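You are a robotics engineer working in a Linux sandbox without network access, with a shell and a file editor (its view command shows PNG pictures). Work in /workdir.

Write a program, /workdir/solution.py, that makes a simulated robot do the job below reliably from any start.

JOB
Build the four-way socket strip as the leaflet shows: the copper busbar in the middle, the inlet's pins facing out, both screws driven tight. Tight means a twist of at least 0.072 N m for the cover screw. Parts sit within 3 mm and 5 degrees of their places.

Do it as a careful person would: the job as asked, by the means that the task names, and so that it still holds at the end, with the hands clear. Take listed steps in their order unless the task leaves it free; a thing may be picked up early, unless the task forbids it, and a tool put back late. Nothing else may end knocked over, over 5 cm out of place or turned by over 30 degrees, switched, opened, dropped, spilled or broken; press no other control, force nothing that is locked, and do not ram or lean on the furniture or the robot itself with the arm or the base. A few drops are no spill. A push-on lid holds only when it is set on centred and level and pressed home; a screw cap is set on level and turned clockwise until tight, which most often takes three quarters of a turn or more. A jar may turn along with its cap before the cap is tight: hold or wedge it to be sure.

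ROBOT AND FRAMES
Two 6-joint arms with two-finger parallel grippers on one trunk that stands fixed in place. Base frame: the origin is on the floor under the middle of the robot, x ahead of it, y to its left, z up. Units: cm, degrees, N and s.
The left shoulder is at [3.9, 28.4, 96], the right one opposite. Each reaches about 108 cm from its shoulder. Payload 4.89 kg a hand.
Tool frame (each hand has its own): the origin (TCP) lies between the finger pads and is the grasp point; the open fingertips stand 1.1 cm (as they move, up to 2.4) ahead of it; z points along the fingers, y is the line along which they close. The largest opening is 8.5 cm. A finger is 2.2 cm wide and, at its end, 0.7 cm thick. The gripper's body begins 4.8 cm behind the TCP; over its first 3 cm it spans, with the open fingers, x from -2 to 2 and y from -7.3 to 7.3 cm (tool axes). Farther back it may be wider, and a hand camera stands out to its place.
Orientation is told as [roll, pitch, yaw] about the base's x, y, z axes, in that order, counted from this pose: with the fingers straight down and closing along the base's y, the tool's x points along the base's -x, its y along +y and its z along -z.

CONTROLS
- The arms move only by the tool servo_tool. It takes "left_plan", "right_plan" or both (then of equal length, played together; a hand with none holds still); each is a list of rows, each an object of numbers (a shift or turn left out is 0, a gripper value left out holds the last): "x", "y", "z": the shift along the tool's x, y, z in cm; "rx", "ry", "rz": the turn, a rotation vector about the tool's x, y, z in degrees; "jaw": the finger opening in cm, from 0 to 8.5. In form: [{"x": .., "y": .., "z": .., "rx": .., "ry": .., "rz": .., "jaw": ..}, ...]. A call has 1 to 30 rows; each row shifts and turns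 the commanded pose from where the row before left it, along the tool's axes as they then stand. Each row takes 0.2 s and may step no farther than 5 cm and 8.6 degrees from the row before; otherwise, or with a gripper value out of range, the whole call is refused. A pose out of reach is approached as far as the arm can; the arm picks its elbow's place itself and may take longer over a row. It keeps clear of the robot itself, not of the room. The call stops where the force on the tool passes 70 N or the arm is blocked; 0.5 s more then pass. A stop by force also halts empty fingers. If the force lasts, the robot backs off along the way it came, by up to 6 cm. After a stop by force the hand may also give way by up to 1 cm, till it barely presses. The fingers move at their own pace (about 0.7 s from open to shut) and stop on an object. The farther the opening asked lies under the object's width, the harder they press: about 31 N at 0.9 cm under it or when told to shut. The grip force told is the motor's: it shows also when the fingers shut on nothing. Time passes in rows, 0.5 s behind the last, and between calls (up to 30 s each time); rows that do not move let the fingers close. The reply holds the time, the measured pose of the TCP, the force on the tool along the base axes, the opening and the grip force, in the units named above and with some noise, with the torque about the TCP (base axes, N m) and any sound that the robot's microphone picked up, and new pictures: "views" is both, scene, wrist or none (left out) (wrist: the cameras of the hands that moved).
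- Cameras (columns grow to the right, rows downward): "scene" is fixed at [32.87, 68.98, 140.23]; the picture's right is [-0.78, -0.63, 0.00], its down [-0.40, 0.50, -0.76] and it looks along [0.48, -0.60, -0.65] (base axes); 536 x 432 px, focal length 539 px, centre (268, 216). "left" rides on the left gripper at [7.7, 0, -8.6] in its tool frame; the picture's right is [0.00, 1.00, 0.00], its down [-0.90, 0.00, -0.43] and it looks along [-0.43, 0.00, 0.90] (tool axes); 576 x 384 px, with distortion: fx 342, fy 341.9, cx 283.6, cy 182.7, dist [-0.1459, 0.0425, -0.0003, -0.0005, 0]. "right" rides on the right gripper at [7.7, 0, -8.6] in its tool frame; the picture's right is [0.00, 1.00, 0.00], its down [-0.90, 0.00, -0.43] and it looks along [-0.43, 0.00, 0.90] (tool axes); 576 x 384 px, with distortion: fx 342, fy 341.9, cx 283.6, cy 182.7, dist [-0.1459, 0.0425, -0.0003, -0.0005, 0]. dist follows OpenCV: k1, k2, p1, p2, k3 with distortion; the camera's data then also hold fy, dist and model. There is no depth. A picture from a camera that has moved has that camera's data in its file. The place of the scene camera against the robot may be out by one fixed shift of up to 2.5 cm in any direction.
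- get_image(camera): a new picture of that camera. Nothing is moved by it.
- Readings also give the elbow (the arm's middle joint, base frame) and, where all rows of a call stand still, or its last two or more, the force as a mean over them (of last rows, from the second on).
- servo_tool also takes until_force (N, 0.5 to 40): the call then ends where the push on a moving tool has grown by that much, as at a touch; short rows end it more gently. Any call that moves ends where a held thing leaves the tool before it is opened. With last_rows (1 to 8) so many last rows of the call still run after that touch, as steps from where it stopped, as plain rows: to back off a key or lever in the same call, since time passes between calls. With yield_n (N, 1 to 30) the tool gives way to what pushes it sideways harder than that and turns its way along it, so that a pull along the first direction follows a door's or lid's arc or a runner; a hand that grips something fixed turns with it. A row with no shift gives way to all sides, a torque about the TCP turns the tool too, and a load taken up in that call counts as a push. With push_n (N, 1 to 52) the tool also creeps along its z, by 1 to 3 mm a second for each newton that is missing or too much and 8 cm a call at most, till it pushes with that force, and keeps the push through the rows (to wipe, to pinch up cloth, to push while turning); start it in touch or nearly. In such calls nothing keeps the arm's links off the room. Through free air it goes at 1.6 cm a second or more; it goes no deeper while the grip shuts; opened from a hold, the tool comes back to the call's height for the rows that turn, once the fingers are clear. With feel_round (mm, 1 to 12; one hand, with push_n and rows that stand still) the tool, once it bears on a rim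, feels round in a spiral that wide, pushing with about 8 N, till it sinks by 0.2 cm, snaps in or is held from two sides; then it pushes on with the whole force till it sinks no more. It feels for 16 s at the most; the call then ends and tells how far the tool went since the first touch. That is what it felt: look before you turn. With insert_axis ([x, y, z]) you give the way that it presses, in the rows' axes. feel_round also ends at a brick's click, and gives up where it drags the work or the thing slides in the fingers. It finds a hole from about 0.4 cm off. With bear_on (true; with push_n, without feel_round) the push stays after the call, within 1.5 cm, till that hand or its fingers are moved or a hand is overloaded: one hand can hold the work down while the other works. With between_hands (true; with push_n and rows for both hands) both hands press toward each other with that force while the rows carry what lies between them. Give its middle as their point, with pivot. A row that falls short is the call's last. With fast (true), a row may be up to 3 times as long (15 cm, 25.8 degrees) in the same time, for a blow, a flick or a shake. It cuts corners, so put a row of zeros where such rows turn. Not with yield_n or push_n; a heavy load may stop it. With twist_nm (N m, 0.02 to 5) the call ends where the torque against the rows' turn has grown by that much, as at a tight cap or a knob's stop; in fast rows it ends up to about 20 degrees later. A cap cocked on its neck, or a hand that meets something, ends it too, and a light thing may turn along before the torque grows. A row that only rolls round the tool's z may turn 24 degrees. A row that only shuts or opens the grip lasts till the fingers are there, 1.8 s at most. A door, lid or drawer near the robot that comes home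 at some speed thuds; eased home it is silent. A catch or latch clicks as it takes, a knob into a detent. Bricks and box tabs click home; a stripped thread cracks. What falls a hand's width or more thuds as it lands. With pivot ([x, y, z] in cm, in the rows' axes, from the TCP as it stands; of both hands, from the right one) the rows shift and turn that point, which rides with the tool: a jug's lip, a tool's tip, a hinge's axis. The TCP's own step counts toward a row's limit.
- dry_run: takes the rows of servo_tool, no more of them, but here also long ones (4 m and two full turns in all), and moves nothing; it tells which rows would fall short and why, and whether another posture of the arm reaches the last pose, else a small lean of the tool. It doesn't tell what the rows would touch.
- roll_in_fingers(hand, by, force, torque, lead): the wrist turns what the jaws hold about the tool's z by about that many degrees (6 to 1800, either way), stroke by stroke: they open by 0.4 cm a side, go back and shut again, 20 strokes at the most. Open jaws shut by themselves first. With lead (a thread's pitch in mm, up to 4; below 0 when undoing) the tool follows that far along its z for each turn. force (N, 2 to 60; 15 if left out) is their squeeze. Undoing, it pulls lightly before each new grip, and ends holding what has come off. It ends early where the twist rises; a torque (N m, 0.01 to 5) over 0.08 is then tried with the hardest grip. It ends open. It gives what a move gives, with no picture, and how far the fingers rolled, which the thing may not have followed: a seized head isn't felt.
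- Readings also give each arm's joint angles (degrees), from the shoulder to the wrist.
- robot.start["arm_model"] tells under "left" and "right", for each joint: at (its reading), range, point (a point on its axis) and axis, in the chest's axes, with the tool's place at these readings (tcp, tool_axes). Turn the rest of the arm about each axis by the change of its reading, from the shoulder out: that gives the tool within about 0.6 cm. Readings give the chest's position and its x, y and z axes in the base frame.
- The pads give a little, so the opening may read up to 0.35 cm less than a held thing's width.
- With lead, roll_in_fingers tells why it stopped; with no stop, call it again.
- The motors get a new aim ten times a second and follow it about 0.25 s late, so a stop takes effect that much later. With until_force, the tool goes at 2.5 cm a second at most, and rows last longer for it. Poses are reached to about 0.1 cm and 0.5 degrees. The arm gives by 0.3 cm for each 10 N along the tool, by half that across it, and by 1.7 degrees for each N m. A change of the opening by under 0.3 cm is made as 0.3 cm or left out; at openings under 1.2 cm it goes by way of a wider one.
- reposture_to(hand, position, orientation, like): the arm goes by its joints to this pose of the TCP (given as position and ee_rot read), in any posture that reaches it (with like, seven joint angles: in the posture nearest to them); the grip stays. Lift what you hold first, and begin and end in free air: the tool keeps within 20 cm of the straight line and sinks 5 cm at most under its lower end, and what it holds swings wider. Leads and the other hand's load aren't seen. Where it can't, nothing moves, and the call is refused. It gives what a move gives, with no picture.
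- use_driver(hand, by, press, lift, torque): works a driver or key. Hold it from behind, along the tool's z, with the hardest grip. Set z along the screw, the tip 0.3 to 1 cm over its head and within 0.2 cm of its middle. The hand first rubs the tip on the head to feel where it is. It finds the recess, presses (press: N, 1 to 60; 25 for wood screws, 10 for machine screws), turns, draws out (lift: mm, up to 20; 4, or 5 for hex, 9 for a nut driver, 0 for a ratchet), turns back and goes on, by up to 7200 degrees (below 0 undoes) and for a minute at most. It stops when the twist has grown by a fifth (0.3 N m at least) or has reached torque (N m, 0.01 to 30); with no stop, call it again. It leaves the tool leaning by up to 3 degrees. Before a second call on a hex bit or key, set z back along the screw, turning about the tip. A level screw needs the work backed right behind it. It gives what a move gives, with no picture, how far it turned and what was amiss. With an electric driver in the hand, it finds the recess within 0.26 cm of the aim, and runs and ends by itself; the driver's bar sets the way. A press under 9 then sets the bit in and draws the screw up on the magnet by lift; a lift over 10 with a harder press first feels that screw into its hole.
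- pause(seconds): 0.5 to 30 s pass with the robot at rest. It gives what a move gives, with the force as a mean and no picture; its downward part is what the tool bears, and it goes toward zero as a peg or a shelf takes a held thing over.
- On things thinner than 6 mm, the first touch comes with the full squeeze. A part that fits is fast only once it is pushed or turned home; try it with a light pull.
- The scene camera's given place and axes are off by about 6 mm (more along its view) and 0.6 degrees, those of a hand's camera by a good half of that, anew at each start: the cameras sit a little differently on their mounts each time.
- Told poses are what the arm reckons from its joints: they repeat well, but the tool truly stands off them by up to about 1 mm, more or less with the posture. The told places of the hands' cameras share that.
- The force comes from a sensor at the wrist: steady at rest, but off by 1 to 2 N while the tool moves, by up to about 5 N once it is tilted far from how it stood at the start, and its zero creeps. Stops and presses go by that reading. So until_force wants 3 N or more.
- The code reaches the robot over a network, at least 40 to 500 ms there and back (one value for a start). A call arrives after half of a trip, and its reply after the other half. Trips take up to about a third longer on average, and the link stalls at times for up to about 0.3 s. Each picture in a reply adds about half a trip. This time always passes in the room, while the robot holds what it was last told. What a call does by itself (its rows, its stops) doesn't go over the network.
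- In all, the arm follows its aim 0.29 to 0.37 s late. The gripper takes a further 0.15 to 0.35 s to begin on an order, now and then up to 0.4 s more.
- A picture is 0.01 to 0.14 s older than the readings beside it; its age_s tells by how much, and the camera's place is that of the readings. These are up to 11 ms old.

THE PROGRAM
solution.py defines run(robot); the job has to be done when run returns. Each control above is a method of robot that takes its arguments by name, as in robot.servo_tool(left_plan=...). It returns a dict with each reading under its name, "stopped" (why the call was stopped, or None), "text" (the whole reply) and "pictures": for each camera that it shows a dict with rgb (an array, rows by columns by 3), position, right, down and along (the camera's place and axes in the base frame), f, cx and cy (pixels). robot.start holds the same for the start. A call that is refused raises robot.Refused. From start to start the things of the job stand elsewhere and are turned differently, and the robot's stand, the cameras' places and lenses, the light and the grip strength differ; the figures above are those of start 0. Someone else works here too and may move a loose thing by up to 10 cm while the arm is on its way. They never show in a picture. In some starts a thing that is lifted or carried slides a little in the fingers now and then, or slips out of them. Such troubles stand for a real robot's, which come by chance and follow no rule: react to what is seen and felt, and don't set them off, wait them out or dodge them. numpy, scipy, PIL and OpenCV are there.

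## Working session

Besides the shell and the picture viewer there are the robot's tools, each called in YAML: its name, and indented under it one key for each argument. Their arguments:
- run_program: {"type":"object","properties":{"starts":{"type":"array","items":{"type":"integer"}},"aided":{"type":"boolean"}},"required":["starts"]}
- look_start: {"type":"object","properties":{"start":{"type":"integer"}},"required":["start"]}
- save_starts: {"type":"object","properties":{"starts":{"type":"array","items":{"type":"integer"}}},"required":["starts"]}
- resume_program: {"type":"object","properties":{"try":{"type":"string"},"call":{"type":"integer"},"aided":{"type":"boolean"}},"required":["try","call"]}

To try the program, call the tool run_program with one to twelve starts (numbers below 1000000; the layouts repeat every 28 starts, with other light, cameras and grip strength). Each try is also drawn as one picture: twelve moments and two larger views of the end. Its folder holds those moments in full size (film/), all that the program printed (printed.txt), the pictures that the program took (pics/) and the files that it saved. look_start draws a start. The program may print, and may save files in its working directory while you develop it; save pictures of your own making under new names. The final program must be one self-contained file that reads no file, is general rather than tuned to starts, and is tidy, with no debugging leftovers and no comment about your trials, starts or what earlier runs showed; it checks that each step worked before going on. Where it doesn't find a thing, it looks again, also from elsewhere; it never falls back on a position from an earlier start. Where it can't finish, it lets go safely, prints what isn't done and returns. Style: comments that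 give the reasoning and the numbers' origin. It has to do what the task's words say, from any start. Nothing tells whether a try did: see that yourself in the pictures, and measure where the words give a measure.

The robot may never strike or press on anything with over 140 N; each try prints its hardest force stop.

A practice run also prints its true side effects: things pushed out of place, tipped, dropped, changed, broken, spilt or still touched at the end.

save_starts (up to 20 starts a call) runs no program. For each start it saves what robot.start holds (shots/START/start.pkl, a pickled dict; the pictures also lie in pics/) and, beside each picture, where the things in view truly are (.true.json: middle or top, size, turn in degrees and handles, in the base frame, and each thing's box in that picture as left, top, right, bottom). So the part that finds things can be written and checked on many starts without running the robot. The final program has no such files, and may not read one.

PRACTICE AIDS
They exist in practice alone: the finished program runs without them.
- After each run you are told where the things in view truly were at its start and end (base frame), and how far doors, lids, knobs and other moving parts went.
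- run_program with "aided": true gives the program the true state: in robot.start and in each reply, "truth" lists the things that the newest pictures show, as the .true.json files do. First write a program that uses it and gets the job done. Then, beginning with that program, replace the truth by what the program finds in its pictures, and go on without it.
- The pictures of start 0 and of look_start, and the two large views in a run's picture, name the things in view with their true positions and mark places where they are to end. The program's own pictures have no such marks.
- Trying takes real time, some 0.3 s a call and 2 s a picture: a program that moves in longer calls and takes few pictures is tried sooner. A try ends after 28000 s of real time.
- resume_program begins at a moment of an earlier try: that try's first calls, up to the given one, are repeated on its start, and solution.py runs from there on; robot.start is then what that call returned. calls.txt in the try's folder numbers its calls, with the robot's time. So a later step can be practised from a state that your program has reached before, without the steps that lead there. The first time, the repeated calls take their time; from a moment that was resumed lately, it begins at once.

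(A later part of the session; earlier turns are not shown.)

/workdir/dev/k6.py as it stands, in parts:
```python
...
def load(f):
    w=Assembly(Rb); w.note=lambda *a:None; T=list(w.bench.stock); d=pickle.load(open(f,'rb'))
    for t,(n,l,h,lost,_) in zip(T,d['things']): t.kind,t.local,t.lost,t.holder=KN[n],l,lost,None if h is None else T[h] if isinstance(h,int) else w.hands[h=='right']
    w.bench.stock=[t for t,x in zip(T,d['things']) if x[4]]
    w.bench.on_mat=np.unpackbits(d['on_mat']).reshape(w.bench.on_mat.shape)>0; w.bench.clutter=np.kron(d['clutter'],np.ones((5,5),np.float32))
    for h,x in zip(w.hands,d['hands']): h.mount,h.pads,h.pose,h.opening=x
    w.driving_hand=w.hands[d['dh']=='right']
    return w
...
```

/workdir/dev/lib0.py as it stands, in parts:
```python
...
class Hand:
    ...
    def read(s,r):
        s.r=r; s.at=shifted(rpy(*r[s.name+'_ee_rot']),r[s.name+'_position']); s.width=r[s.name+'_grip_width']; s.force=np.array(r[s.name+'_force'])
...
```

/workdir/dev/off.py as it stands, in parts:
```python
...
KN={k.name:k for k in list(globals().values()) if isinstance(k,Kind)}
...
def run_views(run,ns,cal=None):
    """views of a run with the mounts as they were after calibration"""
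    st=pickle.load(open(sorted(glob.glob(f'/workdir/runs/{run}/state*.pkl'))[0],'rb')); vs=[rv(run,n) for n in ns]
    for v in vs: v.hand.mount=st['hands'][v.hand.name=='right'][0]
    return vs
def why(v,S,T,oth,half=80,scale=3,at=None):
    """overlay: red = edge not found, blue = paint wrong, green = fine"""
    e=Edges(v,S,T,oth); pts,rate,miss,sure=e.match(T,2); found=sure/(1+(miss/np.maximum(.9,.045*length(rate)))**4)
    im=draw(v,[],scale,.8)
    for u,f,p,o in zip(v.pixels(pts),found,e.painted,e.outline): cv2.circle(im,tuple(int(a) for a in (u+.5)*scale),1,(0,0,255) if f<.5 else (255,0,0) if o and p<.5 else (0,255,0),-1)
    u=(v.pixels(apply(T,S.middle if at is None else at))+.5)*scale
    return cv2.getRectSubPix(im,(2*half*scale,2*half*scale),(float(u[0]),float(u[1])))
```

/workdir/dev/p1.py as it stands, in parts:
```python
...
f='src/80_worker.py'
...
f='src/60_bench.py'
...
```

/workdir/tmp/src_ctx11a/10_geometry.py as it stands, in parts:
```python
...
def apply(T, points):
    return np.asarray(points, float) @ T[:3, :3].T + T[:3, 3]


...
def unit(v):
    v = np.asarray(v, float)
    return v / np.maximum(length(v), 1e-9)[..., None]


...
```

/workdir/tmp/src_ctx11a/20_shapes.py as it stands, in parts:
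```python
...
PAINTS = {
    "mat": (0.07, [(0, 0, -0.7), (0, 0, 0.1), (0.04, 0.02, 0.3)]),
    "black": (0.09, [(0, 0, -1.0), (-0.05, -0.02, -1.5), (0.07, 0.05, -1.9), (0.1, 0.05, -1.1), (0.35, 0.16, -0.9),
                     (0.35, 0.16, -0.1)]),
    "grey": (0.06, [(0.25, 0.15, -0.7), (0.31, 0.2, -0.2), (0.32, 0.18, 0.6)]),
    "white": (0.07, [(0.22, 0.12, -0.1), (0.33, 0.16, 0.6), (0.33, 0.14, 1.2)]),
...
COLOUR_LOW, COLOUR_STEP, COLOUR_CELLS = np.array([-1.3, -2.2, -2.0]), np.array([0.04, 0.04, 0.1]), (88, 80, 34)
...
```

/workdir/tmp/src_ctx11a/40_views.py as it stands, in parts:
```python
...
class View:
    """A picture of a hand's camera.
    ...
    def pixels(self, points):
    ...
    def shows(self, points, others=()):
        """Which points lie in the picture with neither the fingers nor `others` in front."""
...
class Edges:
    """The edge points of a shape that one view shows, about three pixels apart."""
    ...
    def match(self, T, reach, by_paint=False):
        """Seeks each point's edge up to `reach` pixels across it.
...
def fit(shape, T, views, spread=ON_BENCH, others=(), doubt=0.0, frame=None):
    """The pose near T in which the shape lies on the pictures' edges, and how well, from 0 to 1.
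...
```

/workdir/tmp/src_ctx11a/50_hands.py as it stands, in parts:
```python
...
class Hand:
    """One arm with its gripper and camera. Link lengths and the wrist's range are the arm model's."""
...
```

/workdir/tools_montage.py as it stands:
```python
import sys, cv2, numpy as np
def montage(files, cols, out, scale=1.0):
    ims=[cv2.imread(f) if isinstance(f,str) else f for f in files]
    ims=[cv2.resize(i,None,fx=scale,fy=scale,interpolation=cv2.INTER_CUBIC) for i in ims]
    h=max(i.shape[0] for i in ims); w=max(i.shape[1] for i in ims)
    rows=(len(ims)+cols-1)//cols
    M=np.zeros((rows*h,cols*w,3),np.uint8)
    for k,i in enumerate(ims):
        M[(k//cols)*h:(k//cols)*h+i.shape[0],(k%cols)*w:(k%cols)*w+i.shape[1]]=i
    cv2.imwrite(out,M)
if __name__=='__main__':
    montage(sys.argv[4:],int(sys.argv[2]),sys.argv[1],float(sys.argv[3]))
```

```bash
cd /workdir; ls shots | wc -l; ls shots/1000 shots/1000/pics; python3 - <<'EOF'
import cv2, numpy as np
ims=[np.hstack([cv2.imread(f'/workdir/shots/{s}/pics/000_{h}.png') for h in ('left','right')]) for s in (1000,1001)]
cv2.imwrite('/workdir/tmp/a.png', np.vstack(ims))
EOF
```

```text
48
shots/1000:
pics
start.pkl

shots/1000/pics:
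000_left.json
000_left.png
000_left.true.json
000_right.json
000_right.png
000_right.true.json
000_scene.json
000_scene.png
000_scene.true.json
```

View /workdir/tmp/a.png

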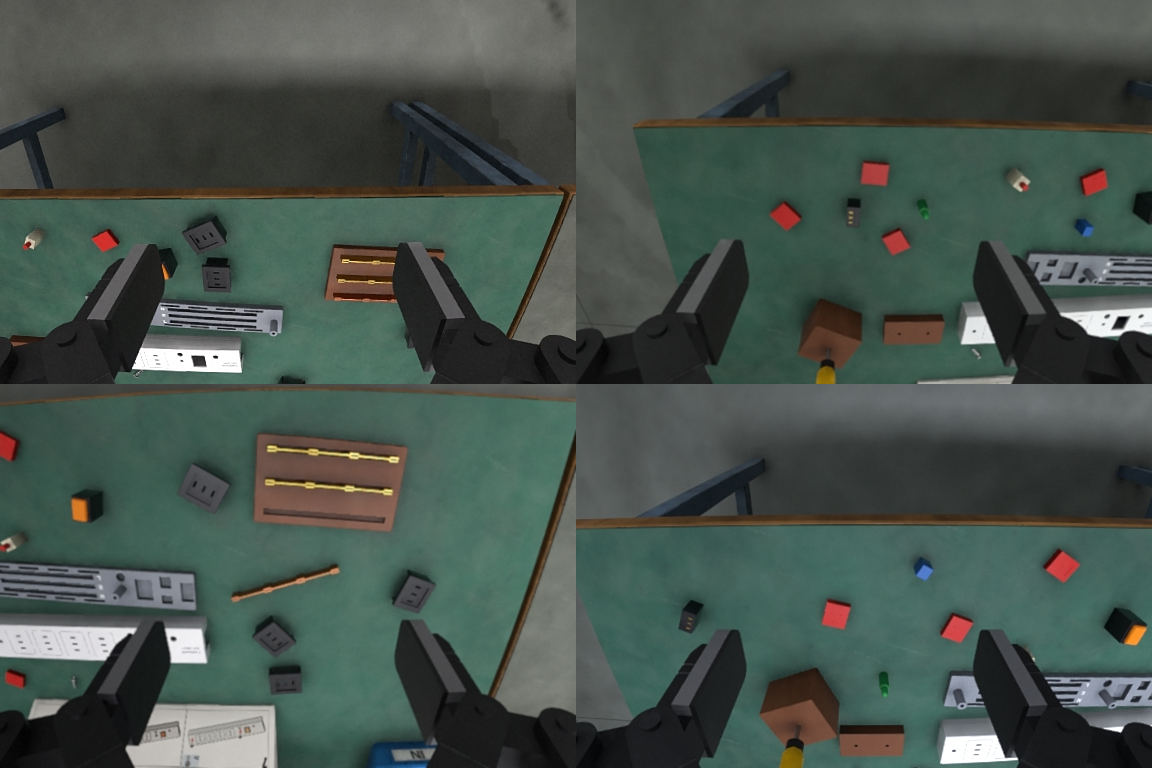

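save_starts:
  starts: [1020,1021,1022,1023,1024,1025,1026,1027,1028,1029,1030,1031,1032,1033,1034,1035,1036,1037,1038,1039]

```text
shots/1020: start.pkl, pics/000_scene.true.json, pics/000_right.true.json, pics/000_left.true.json
shots/1021: start.pkl, pics/000_scene.true.json, pics/000_right.true.json, pics/000_left.true.json
shots/1022: start.pkl, pics/000_scene.true.json, pics/000_right.true.json, pics/000_left.true.json
shots/1023: start.pkl, pics/000_scene.true.json, pics/000_right.true.json, pics/000_left.true.json
shots/1024: start.pkl, pics/000_scene.true.json, pics/000_right.true.json, pics/000_left.true.json
shots/1025: start.pkl, pics/000_scene.true.json, pics/000_right.true.json, pics/000_left.true.json
shots/1026: start.pkl, pics/000_scene.true.json, pics/000_right.true.json, pics/000_left.true.json
shots/1027: start.pkl, pics/000_scene.true.json, pics/000_right.true.json, pics/000_left.true.json
shots/1028: start.pkl, pics/000_scene.true.json, pics/000_right.true.json, pics/000_left.true.json
shots/1029: start.pkl, pics/000_scene.true.json, pics/000_right.true.json, pics/000_left.true.json
shots/1030: start.pkl, pics/000_scene.true.json, pics/000_right.true.json, pics/000_left.true.json
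shots/1031: start.pkl, pics/000_scene.true.json, pics/000_right.true.json, pics/000_left.true.json
shots/1032: start.pkl, pics/000_scene.true.json, pics/000_right.true.json, pics/000_left.true.json
shots/1033: start.pkl, pics/000_scene.true.json, pics/000_right.true.json, pics/000_left.true.json
shots/1034: start.pkl, pics/000_scene.true.json, pics/000_right.true.json, pics/000_left.true.json
shots/1035: start.pkl, pics/000_scene.true.json, pics/000_right.true.json, pics/000_left.true.json
shots/1036: start.pkl, pics/000_scene.true.json, pics/000_right.true.json, pics/000_left.true.json
shots/1037: start.pkl, pics/000_scene.true.json, pics/000_right.true.json, pics/000_left.true.json
shots/1038: start.pkl, pics/000_scene.true.json, pics/000_right.true.json, pics/000_left.true.json
shots/1039: start.pkl, pics/000_scene.true.json, pics/000_right.true.json, pics/000_left.true.json
```

save_starts:
  starts: [1040,1041,1042,1043,1044,1045,1046,1047,1048,1049,1050,1051,1052,1053,1054,1055,1056,1057,1058,1059]

```text
shots/1040: start.pkl, pics/000_scene.true.json, pics/000_right.true.json, pics/000_left.true.json
shots/1041: start.pkl, pics/000_scene.true.json, pics/000_right.true.json, pics/000_left.true.json
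shots/1042: start.pkl, pics/000_scene.true.json, pics/000_right.true.json, pics/000_left.true.json
shots/1043: start.pkl, pics/000_scene.true.json, pics/000_right.true.json, pics/000_left.true.json
shots/1044: start.pkl, pics/000_scene.true.json, pics/000_right.true.json, pics/000_left.true.json
shots/1045: start.pkl, pics/000_scene.true.json, pics/000_right.true.json, pics/000_left.true.json
shots/1046: start.pkl, pics/000_scene.true.json, pics/000_right.true.json, pics/000_left.true.json
shots/1047: start.pkl, pics/000_scene.true.json, pics/000_right.true.json, pics/000_left.true.json
shots/1048: start.pkl, pics/000_scene.true.json, pics/000_right.true.json, pics/000_left.true.json
shots/1049: start.pkl, pics/000_scene.true.json, pics/000_right.true.json, pics/000_left.true.json
shots/1050: start.pkl, pics/000_scene.true.json, pics/000_right.true.json, pics/000_left.true.json
shots/1051: start.pkl, pics/000_scene.true.json, pics/000_right.true.json, pics/000_left.true.json
shots/1052: start.pkl, pics/000_scene.true.json, pics/000_right.true.json, pics/000_left.true.json
shots/1053: start.pkl, pics/000_scene.true.json, pics/000_right.true.json, pics/000_left.true.json
shots/1054: start.pkl, pics/000_scene.true.json, pics/000_right.true.json, pics/000_left.true.json
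shots/1055: start.pkl, pics/000_scene.true.json, pics/000_right.true.json, pics/000_left.true.json
shots/1056: start.pkl, pics/000_scene.true.json, pics/000_right.true.json, pics/000_left.true.json
shots/1057: start.pkl, pics/000_scene.true.json, pics/000_right.true.json, pics/000_left.true.json
shots/1058: start.pkl, pics/000_scene.true.json, pics/000_right.true.json, pics/000_left.true.json
shots/1059: start.pkl, pics/000_scene.true.json, pics/000_right.true.json, pics/000_left.true.json
```

```bash
cd /workdir && export OMP_NUM_THREADS=1 OPENBLAS_NUM_THREADS=1 && cat > dev/k8.py <<'EOF'
exec(open('/workdir/dev/off.py').read())
import collections
# colours of the things' faces in the start pictures and in the runs' overviews -> tmp/colours.pkl
def samples(v,things,tag,out):
    for k,T in things:
        oth=[o for o in things if o[1] is not T]
        if v.shows(apply(T,k.points[::7]),oth).mean()<.6: continue
        best=max((fit(k,T,[v],(1,1,.005,.01,.01,2),oth,d) for d in (0,.4,.8)),key=lambda f:f[1]); e=Edges(v,k,best[0],oth)
        if len(e.index)<9: continue
        _,rate,miss,sure=e.match(best[0],2); o=e.outline
        out.append((k.name,tag,best[1],float(np.mean((sure*(abs(miss)<1))[o])),float(e.painted[o].mean()),best[0]))
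out=[]
for s in [*range(1000,1060)][int(sys.argv[1])::2]:
    st=pickle.load(open(f'/workdir/shots/{s}/start.pkl','rb')); R=type('R',(),{'start':st})
    things=[(KN[n],T) for n,T in pickle.load(open(f'/workdir/tmp/found{s%28}.pkl','rb'))]
    for h in ('left','right'): samples(View(st['pictures'][h],Hand(R,h)),things,(s,h),out)
for r in sorted(glob.glob('/workdir/runs/0[45]*/state01.pkl'))[int(sys.argv[1])::2]:
    r=r.split('/')[-2]; s=int(r.split('start')[1]); things=[(KN[n],T) for n,T in pickle.load(open(f'/workdir/tmp/found{s%28}.pkl','rb'))]
    for n,v in zip((3,8),run_views(r,(3,8))): samples(v,things,(r,n),out)
pickle.dump(out,open(f'/workdir/tmp/colours{sys.argv[1]}.pkl','wb'))
EOF
cat > dev/k9.py <<'EOF'
import pickle,collections,numpy as np
out=sum((pickle.load(open(f'/workdir/tmp/colours{k}.pkl','rb')) for k in (0,1)),[]); by=collections.defaultdict(list)
for o in out: by[o[0]].append(o)
for n,l in by.items():
    q=np.array([o[2] for o in l]); low=sorted(l,key=lambda o:o[2])[:3]
    print(f'{n[:13]:13} n{len(l):3} q',np.percentile(q,(2,10,50)).round(2),*[f'{o[1][0]}{str(o[1][1])[0]}:{o[3]:.2f}/{o[4]:.2f}' for o in low])
EOF
(python3 dev/k8.py 0 & python3 dev/k8.py 1; wait); python3 dev/k9.py
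```

```text
base          n108 q [0.71 0.74 0.84] 1039r:0.54/0.62 1047r:0.50/0.94 1022l:0.70/0.79
insert        n284 q [0.47 0.56 0.68] 1039r:0.44/0.64 1028r:0.46/0.51 1019r:0.54/0.67
shutter       n294 q [0.51 0.6  0.76] 1057r:0.49/0.58 1036r:0.49/0.59 1011r:0.59/0.65
cutout        n 69 q [0.55 0.64 0.75] 1037r:0.68/0.81 1032r:0.71/0.84 1004r:0.72/0.82
screwdriver's n 49 q [0.65 0.71 0.82] 1005r:0.68/0.93 1032r:0.76/0.91 1006r:0.68/0.83
screw block   n 81 q [0.56 0.65 0.71] 1013r:0.37/0.97 1043r:0.52/0.94 1020r:0.41/0.97
inlet         n 73 q [0.39 0.55 0.69] 051_start738:0.56/0.66 1059r:0.48/0.70 1047r:0.76/0.54
surge block   n 80 q [0.53 0.59 0.73] 1057r:0.64/0.85 1022r:0.59/0.69 1036r:0.79/0.61
pilot lens    n 72 q [0.44 0.51 0.72] 1047r:0.55/0.75 1020r:0.86/0.60 051_start388:0.87/0.61
busbar rack   n 58 q [0.56 0.65 0.84] 1033l:0.40/0.97 1035l:0.49/0.87 1058l:0.47/0.78
brass busbar  n 38 q [0.49 0.62 0.74] 1006r:0.38/0.24 1037l:0.75/0.75 1034l:0.93/0.71
rocker        n 71 q [0.29 0.38 0.55] 1039r:0.43/0.29 041_start588:0.54/0.41 1040r:0.88/0.31
screw         n160 q [0.37 0.56 0.7 ] 1013r:0.30/0.40 1018r:0.36/0.66 1013r:0.46/0.48
screwdriver   n 27 q [0.38 0.45 0.55] 1041r:0.55/0.45 1057r:0.80/0.46 1032r:0.76/0.52
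copper busbar n 50 q [0.34 0.45 0.67] 1022l:0.62/0.51 1044l:0.52/0.50 1032r:0.90/0.46
cover         n 53 q [0.69 0.77 0.94] 1040r:0.67/0.98 1022r:0.74/0.85 1028r:0.81/0.99
```

```bash
cd /workdir && export OMP_NUM_THREADS=1 OPENBLAS_NUM_THREADS=1 && grep -n "^ROCKER" -A4 src/30_kinds.py; cat > dev/k10.py <<'EOF'
exec(open('/workdir/dev/off.py').read())
out=sum((pickle.load(open(f'/workdir/tmp/colours{k}.pkl','rb')) for k in (0,1)),[]); ims=[]
for name,cnt in (('rocker',6),('copper busbar',4),('screwdriver',3),('inlet',2),('brass busbar',1)):
    for o in sorted((o for o in out if o[0]==name),key=lambda o:o[2])[:cnt]:
        s,h=o[1]
        if isinstance(s,int): st=pickle.load(open(f'/workdir/shots/{s}/start.pkl','rb')); v=View(st['pictures'][h],Hand(type('R',(),{'start':st}),h))
        else: v=run_views(s,[h])[0]
        k,T=KN[name],o[5]; e=Edges(v,k,T); e.match(T,2); mid=v.pixels(apply(T,k.middle)); u=v.pixels(apply(T,k.points[e.index])); u=np.round(u+unit(mid-u)*2).astype(int)
        c=np.array(np.unravel_index(v.colours[u[:,1],u[:,0]],COLOUR_CELLS)).T*COLOUR_STEP+COLOUR_LOW; p=k.paint[e.index]
        print(name[:6],s,round(o[2],2),*[(list(PAINTS)[n],int(((p==n)&e.outline).sum()),round(float(e.painted[(p==n)&e.outline].mean()),2),np.median(c[(p==n)&e.outline&(e.painted<.5)],0).round(2).tolist()) for n in set(p[e.outline])])
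        ims.append(cv2.resize(why(v,k,T,(),40 if 'busbar' in name or 'driver' in name else 20,4),(240,240)))
cv2.imwrite('/workdir/tmp/a.png',np.vstack([np.hstack(ims[i:i+4]) for i in range(0,16,4)]))
EOF
python3 -W ignore dev/k10.py
```

```text
101:ROCKER = Kind("rocker", [(oblong(2.2, 3), 0, 3.2, "black"), (oblong(1.65, 2.4), 3.2, 3.45, "black"),
102-                         (oblong(1.65, 2.4), 3.45, 3.75, "orange")], lies_on=(*FOOT_OR_SIDE, UP))
103-INLET = Kind(  # its pins are on the -x face; its marks are the three brass tabs on top, which lie toward +x
104-    "inlet", [(oblong(1.6, 2.8), 0, 2.4, "black")], period=360, lies_on=(*FOOT_OR_SIDE, -X, -Y, UP),
105-    marks=[mark(0.35, y, 2.4, y - 0.37, y + 0.37) for y in (-0.75, 0, 0.75)])
rocker 1039 0.18 ('black', 41, 0.38, [0.02, 0.0, -0.1]) ('orange', 13, 0.0, [0.46, 0.0, -0.9])
rocker 041_start58 0.28 ('black', 68, 0.28, [0.32, 0.0, -0.4]) ('orange', 17, 0.92, [0.82, -0.44, 0.1])
rocker 1040 0.29 ('black', 61, 0.16, [0.18, 0.0, -0.5]) ('orange', 16, 0.9, [0.82, -0.48, -0.2])
rocker 1012 0.34 ('black', 53, 0.19, [0.1, 0.0, -0.4]) ('orange', 15, 0.98, [nan, nan, nan])
rocker 1047 0.34 ('black', 62, 0.24, [0.06, 0.0, -0.5]) ('orange', 16, 0.91, [0.86, -0.62, 0.3])
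rocker 051_start76 0.35 ('black', 54, 0.27, [0.26, 0.0, -0.2]) ('orange', 17, 0.89, [0.8, -0.46, 0.35])
copper 1022 0.33 ('copper', 91, 0.51, [0.3, -0.08, -0.4])
copper 1044 0.34 ('copper', 86, 0.5, [0.18, -0.02, -0.4])
copper 1032 0.37 ('copper', 96, 0.46, [0.34, -0.12, -0.4])
copper 1018 0.39 ('copper', 91, 0.52, [0.28, -0.04, -0.3])
screwd 1041 0.37 ('black', 19, 0.03, [0.66, -0.08, -0.8]) ('yellow', 72, 0.65, [0.44, -0.34, -0.35]) ('steel', 48, 0.0, [0.74, -0.12, -0.1])
screwd 1057 0.4 ('black', 18, 0.01, [0.66, -0.32, -0.75]) ('yellow', 66, 0.66, [0.5, -0.52, 0.1]) ('steel', 46, 0.0, [0.74, -0.08, -0.1])
screwd 1032 0.43 ('black', 19, 0.04, [0.62, -0.08, -0.9]) ('yellow', 83, 0.73, [0.62, -0.84, -0.1]) ('steel', 53, 0.0, [0.74, -0.12, -0.1])
inlet 051_start73 0.38 ('black', 52, 0.66, [0.14, 0.08, -0.6])
inlet 1059 0.39 ('black', 52, 0.7, [0.18, 0.04, -0.7])
brass  1006 0.19 ('brass', 74, 0.24, [-0.02, 0.0, 0.0])
```

View /workdir/tmp/a.png

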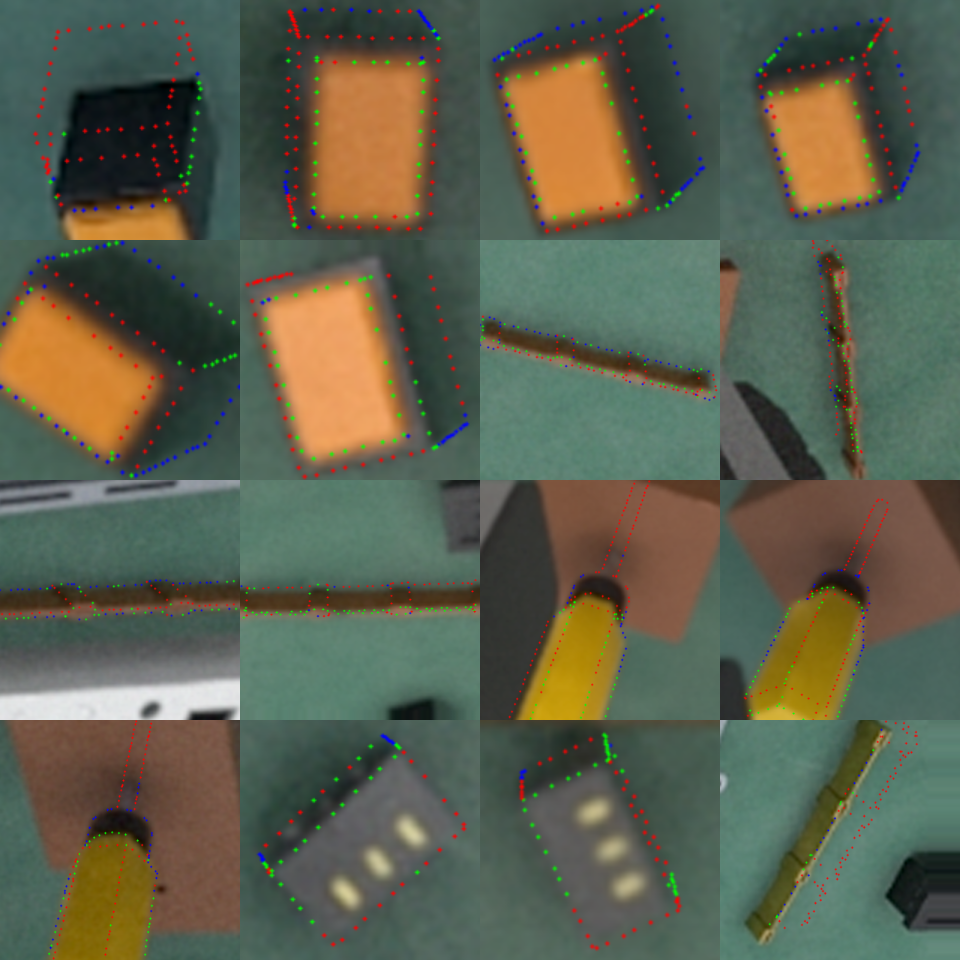

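```bash
cd /workdir && wc -l src/*.py && cat src/10_geometry.py src/20_shapes.py
```

```text
   100 src/10_geometry.py
   143 src/20_shapes.py
   126 src/30_kinds.py
   367 src/40_views.py
   170 src/50_hands.py
   257 src/60_bench.py
   107 src/70_grasps.py
   317 src/80_worker.py
   387 src/90_job.py
  1974 total
import contextlib
import functools
import itertools
import math
from typing import NamedTuple

import cv2
import numpy as np
from scipy import ndimage
from scipy.spatial import ConvexHull, KDTree
from scipy.spatial.transform import Rotation

# ---------------------------------------------------------------------------------------------
# Poses: 4 x 4 matrices, lengths in cm, angles in degrees
# ---------------------------------------------------------------------------------------------

AXES = X, Y, UP = np.eye(3)
FINGERS_DOWN = np.diag([-1.0, 1.0, -1.0, 1.0])  # the tool's axes at roll = pitch = yaw = 0


def pose(shift=(0, 0, 0), turn=(0, 0, 0)):
    """The pose with this origin and this rotation vector."""
    T = np.eye(4)
    T[:3, :3] = cv2.Rodrigues(np.radians(np.array(turn, float)))[0]
    T[:3, 3] = shift
    return T


def flat(x, y, z, yaw=0.0):
    return pose((x, y, z), (0, 0, yaw))


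def framed(x, y, z, origin):
    """The pose with these axes, made exactly square."""
    T = pose(origin)
    left, _, right = np.linalg.svd(np.c_[x, y, z])
    T[:3, :3] = left @ right
    return T


def inverse(T):
    undone = np.eye(4)
    undone[:3, :3] = T[:3, :3].T
    undone[:3, 3] = -T[:3, :3].T @ T[:3, 3]
    return undone


def apply(T, points):
    return np.asarray(points, float) @ T[:3, :3].T + T[:3, 3]


def shifted(T, by):
    """T moved along the axes of the frame that it is given in."""
    return pose(by) @ T


def raised(T, by):
    return shifted(T, by * UP)


def turned(T, turn, about):
    """T turned by a rotation vector about a point, both in the frame that it is given in."""
    return pose(about, turn) @ pose(-np.asarray(about)) @ T


def on_the_way(start, goal, count):
    """That many poses on the straight way after `start`, up to `goal`."""
    turn, shift = rotvec(inverse(start) @ goal), goal[:3, 3] - start[:3, 3]
    return [shifted(start @ pose(turn=turn * k / count), shift * k / count) for k in range(1, count + 1)]


def rotvec(T):
    return Rotation.from_matrix(T[:3, :3]).as_rotvec(degrees=True)


def yaw_of(T):
    return math.degrees(math.atan2(T[1, 0], T[0, 0]))


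def wrap(angle, period=360.0):
    return (angle + period / 2) % period - period / 2


def length(v):
    return np.linalg.norm(v, axis=-1)


def unit(v):
    v = np.asarray(v, float)
    return v / np.maximum(length(v), 1e-9)[..., None]


def angle_between(a, b):
    return math.degrees(math.acos(np.clip(unit(a) @ unit(b), -1, 1)))


def turn_between(a, b):
    """The shortest rotation vector that takes direction a to direction b."""
    axis = np.cross(a, b)
    return angle_between(a, b) * (unit(axis) if length(axis) > 1e-6 else X)


# ---------------------------------------------------------------------------------------------
# Colours
# ---------------------------------------------------------------------------------------------

# A colour is told relative to the bench's green mat around it, which cancels the light and the
# camera's cast: (log red/green, log blue/green, log brightness). Each paint is a line through
# this space, measured from faces in shadow to faces in glare, and a tolerance of its hue.
PAINTS = {
    "mat": (0.07, [(0, 0, -0.7), (0, 0, 0.1), (0.04, 0.02, 0.3)]),
    "black": (0.09, [(0, 0, -1.0), (-0.05, -0.02, -1.5), (0.07, 0.05, -1.9), (0.1, 0.05, -1.1), (0.35, 0.16, -0.9),
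                     (0.35, 0.16, -0.1)]),
    "grey": (0.06, [(0.25, 0.15, -0.7), (0.31, 0.2, -0.2), (0.32, 0.18, 0.6)]),
    "white": (0.07, [(0.22, 0.12, -0.1), (0.33, 0.16, 0.6), (0.33, 0.14, 1.2)]),
    "steel": (0.07, [(0.2, 0.09, -0.5), (0.25, 0.12, 0.2), (0.33, 0.15, 0.8)]),
    "cream": (0.06, [(0.3, -0.05, -0.3), (0.35, -0.03, 0.2), (0.44, 0.01, 0.65), (0.41, 0.03, 1.0)]),
    "brass": (0.11, [(0.85, -1.15, -1.1), (0.75, -0.75, -0.7), (0.35, -0.65, -0.6), (0.55, -0.45, 0.2),
                     (0.4, -0.27, 0.8)]),
    "copper": (0.10, [(1.2, -0.6, -1.1), (0.68, -0.43, -0.9), (0.95, -0.3, -0.1), (0.72, -0.15, 0.3),
                      (0.6, -0.12, 0.7)]),
    "wood": (0.10, [(0.6, -0.5, -1.5), (0.95, -0.3, -0.7), (0.75, -0.14, -0.2), (0.62, -0.04, 0.05),
                    (0.6, -0.12, -0.5), (0.65, -0.2, -1.0)]),
    "red": (0.15, [(1.9, 0, -1.4), (1.4, -0.04, -0.8), (1.8, 0.05, -0.2), (1.3, 0.11, 0.25), (1.0, 0.1, 0.45)]),
    "orange": (0.12, [(1.0, -1.4, -0.6), (0.91, -1.15, 0.15), (0.85, -0.7, 0.45), (0.75, -0.42, 0.65)]),
    "yellow": (0.15, [(0.62, -2.0, -0.9), (0.62, -1.7, -0.1), (0.55, -0.7, 0.55)]),
    "blue": (0.14, [(-0.45, 0.62, -1.1), (-0.45, 0.65, -0.5), (-0.2, 0.62, 0.15), (0, 0.52, 0.5)]),
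    "green": (0.12, [(-0.95, -0.53, -1.1), (-0.85, -0.52, -0.55), (-0.5, -0.38, -0.05), (-0.3, -0.25, 0.2)]),
}
PAINT_NUMBER = {name: number for number, name in enumerate(PAINTS)}
COLOUR_LOW, COLOUR_STEP, COLOUR_CELLS = np.array([-1.3, -2.2, -2.0]), np.array([0.04, 0.04, 0.1]), (88, 80, 34)


def paint_table():
    """How well each cell of the colour space goes with each paint, from 0 to 1."""
    cells = COLOUR_LOW + COLOUR_STEP * np.indices(COLOUR_CELLS).reshape(3, -1).T
    table = []
    for hue_tolerance, line in PAINTS.values():
        scale = 1 / np.array([hue_tolerance, hue_tolerance, 0.15])
        nearest = np.inf
        for a, b in zip(line * scale, line[1:] * scale):
            along = np.clip((cells * scale - a) @ (b - a) / length(b - a) ** 2, 0, 1)
            nearest = np.minimum(nearest, length(cells * scale - a - along[:, None] * (b - a)))
        table.append(1 / (1 + (nearest / 1.6) ** 4))
    return np.array(table, np.float32)


PAINT_TABLE = paint_table()


# ---------------------------------------------------------------------------------------------
# Shapes, built of upright prisms
# ---------------------------------------------------------------------------------------------


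def oblong(sx, sy, x=0.0, y=0.0):
    return np.array([[-sx, -sy], [sx, -sy], [sx, sy], [-sx, sy]]) / 2 + (x, y)


def disc(diameter, x=0.0, y=0.0, corners=20):
    angle = (np.arange(corners) + 0.5) * 2 * np.pi / corners
    return diameter / 2 * np.c_[np.cos(angle), np.sin(angle)] + (x, y)


def sides(outline):
    """Start, end and outward normal of each side of an anticlockwise outline."""
    ends = np.roll(outline, -1, axis=0)
    along = unit(ends - outline)
    return list(zip(outline, ends, np.c_[along[:, 1], -along[:, 0], np.zeros(len(along))]))


class Solid:
    """A body of prisms, each (outline, height of foot, height of top, ...)."""

    def __init__(self, prisms):
        self.planes, self.corners = [], []
        for outline, foot, top, *_ in prisms:
            normals = np.array([normal for _, _, normal in sides(outline)])
            self.planes.append((np.vstack([normals, UP, -UP]),
                                np.r_[(normals[:, :2] * outline).sum(1), top, -foot]))
            self.corners.append(np.array([[*corner, z] for z in (foot, top) for corner in outline]))
        self.hull = np.vstack(self.corners)
        self.middle = (self.hull.min(0) + self.hull.max(0)) / 2
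        self.radius = length(self.hull - self.middle).max()

    def contains(self, points):
        return np.any([(points @ normals.T < offsets).all(1) for normals, offsets in self.planes], axis=0)

    def hides(self, points, eye):
        """Which lines of sight from `points` to `eye` pass through the body."""
        hidden = np.zeros(len(points), bool)
        sight = unit(eye - points)
        near = np.flatnonzero(length(np.cross(self.middle - points, sight)) < self.radius)
        for normals, offsets in self.planes if len(near) else ():
            gap = offsets - 0.02 - points[near] @ normals.T
            rate = (eye - points[near]) @ normals.T + 1e-12
            enter = np.where(rate < 0, gap / rate, 0).max(1)
            leave = np.where(rate > 0, gap / rate, 1).min(1)
            hidden[near] |= np.maximum(enter, 0) < np.minimum(leave, 1)
        return hidden


class Shape(Solid):
    """A painted body with points along its edges. A hole is (outline, height of its rim)."""

    SPACING = 0.1
    ROUNDING = 0.07  # radius of the moulded edges

    def __init__(self, prisms, holes=()):
        super().__init__(prisms)
        self.prisms, self.holes, edges = prisms, holes, []
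        for outline, foot, top, paint in prisms:
            walls = sides(outline)
            for k, (a, b, out) in enumerate(walls):
                edges += self._edge([*a, top], [*b, top], out, UP, paint)
                edges += self._edge([*a, foot], [*b, foot], out, -UP, paint)
                edges += self._edge([*a, foot], [*a, top], out, walls[k - 1][2], paint, smooth=len(walls) > 8)
        for outline, rim in holes:
            for a, b, out in sides(outline):
                edges += self._edge([*a, rim], [*b, rim], UP, UP, prisms[0][3], brighter=out)
        edges = np.array(edges)
        points, _, face1, face2, brighter = np.split(edges[:, :15], 5, axis=1)
        # Where two prisms join, an edge of one is no edge of the whole; nor is the rim of a filled hole.
        edges = edges[~self.contains(points + 0.02 * face1 - 0.01 * face2 - 0.1 * brighter)
                      & ~self.contains(points + 0.02 * face2 - 0.01 * face1)]
        self.points, self.tangents, self.face1, self.face2, self.brighter = np.split(edges[:, :15], 5, axis=1)
        self.smooth, self.paint = edges[:, 15] > 0, edges[:, 16].astype(int)
        self.rank = np.arange(len(edges)) * 0.618034 % 1  # thins the points out evenly from afar

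    def _edge(self, a, b, face1, face2, paint, smooth=False, brighter=(0, 0, 0)):
        a, b = np.array(a, float), np.array(b, float)
        count = max(1, round(length(b - a) / self.SPACING))
        rest = np.r_[unit(b - a), face1, face2, brighter, smooth, PAINT_NUMBER[paint]]
        return [np.r_[a + (k + 0.5) / count * (b - a), rest] for k in range(count)]

    def facing(self, eye, share):
        """That share of the edge points which face `eye`, and which of them lie on an outline."""
        sight = eye - self.points
        front1, front2 = (sight * self.face1).sum(1) > 0, (sight * self.face2).sum(1) > 0
        outline = front1 != front2
        index = np.flatnonzero(np.where(self.smooth, outline, front1 | front2) & (self.rank < share))
        index = index[~self.hides(self.points[index], eye)]
        return index, outline[index]
```

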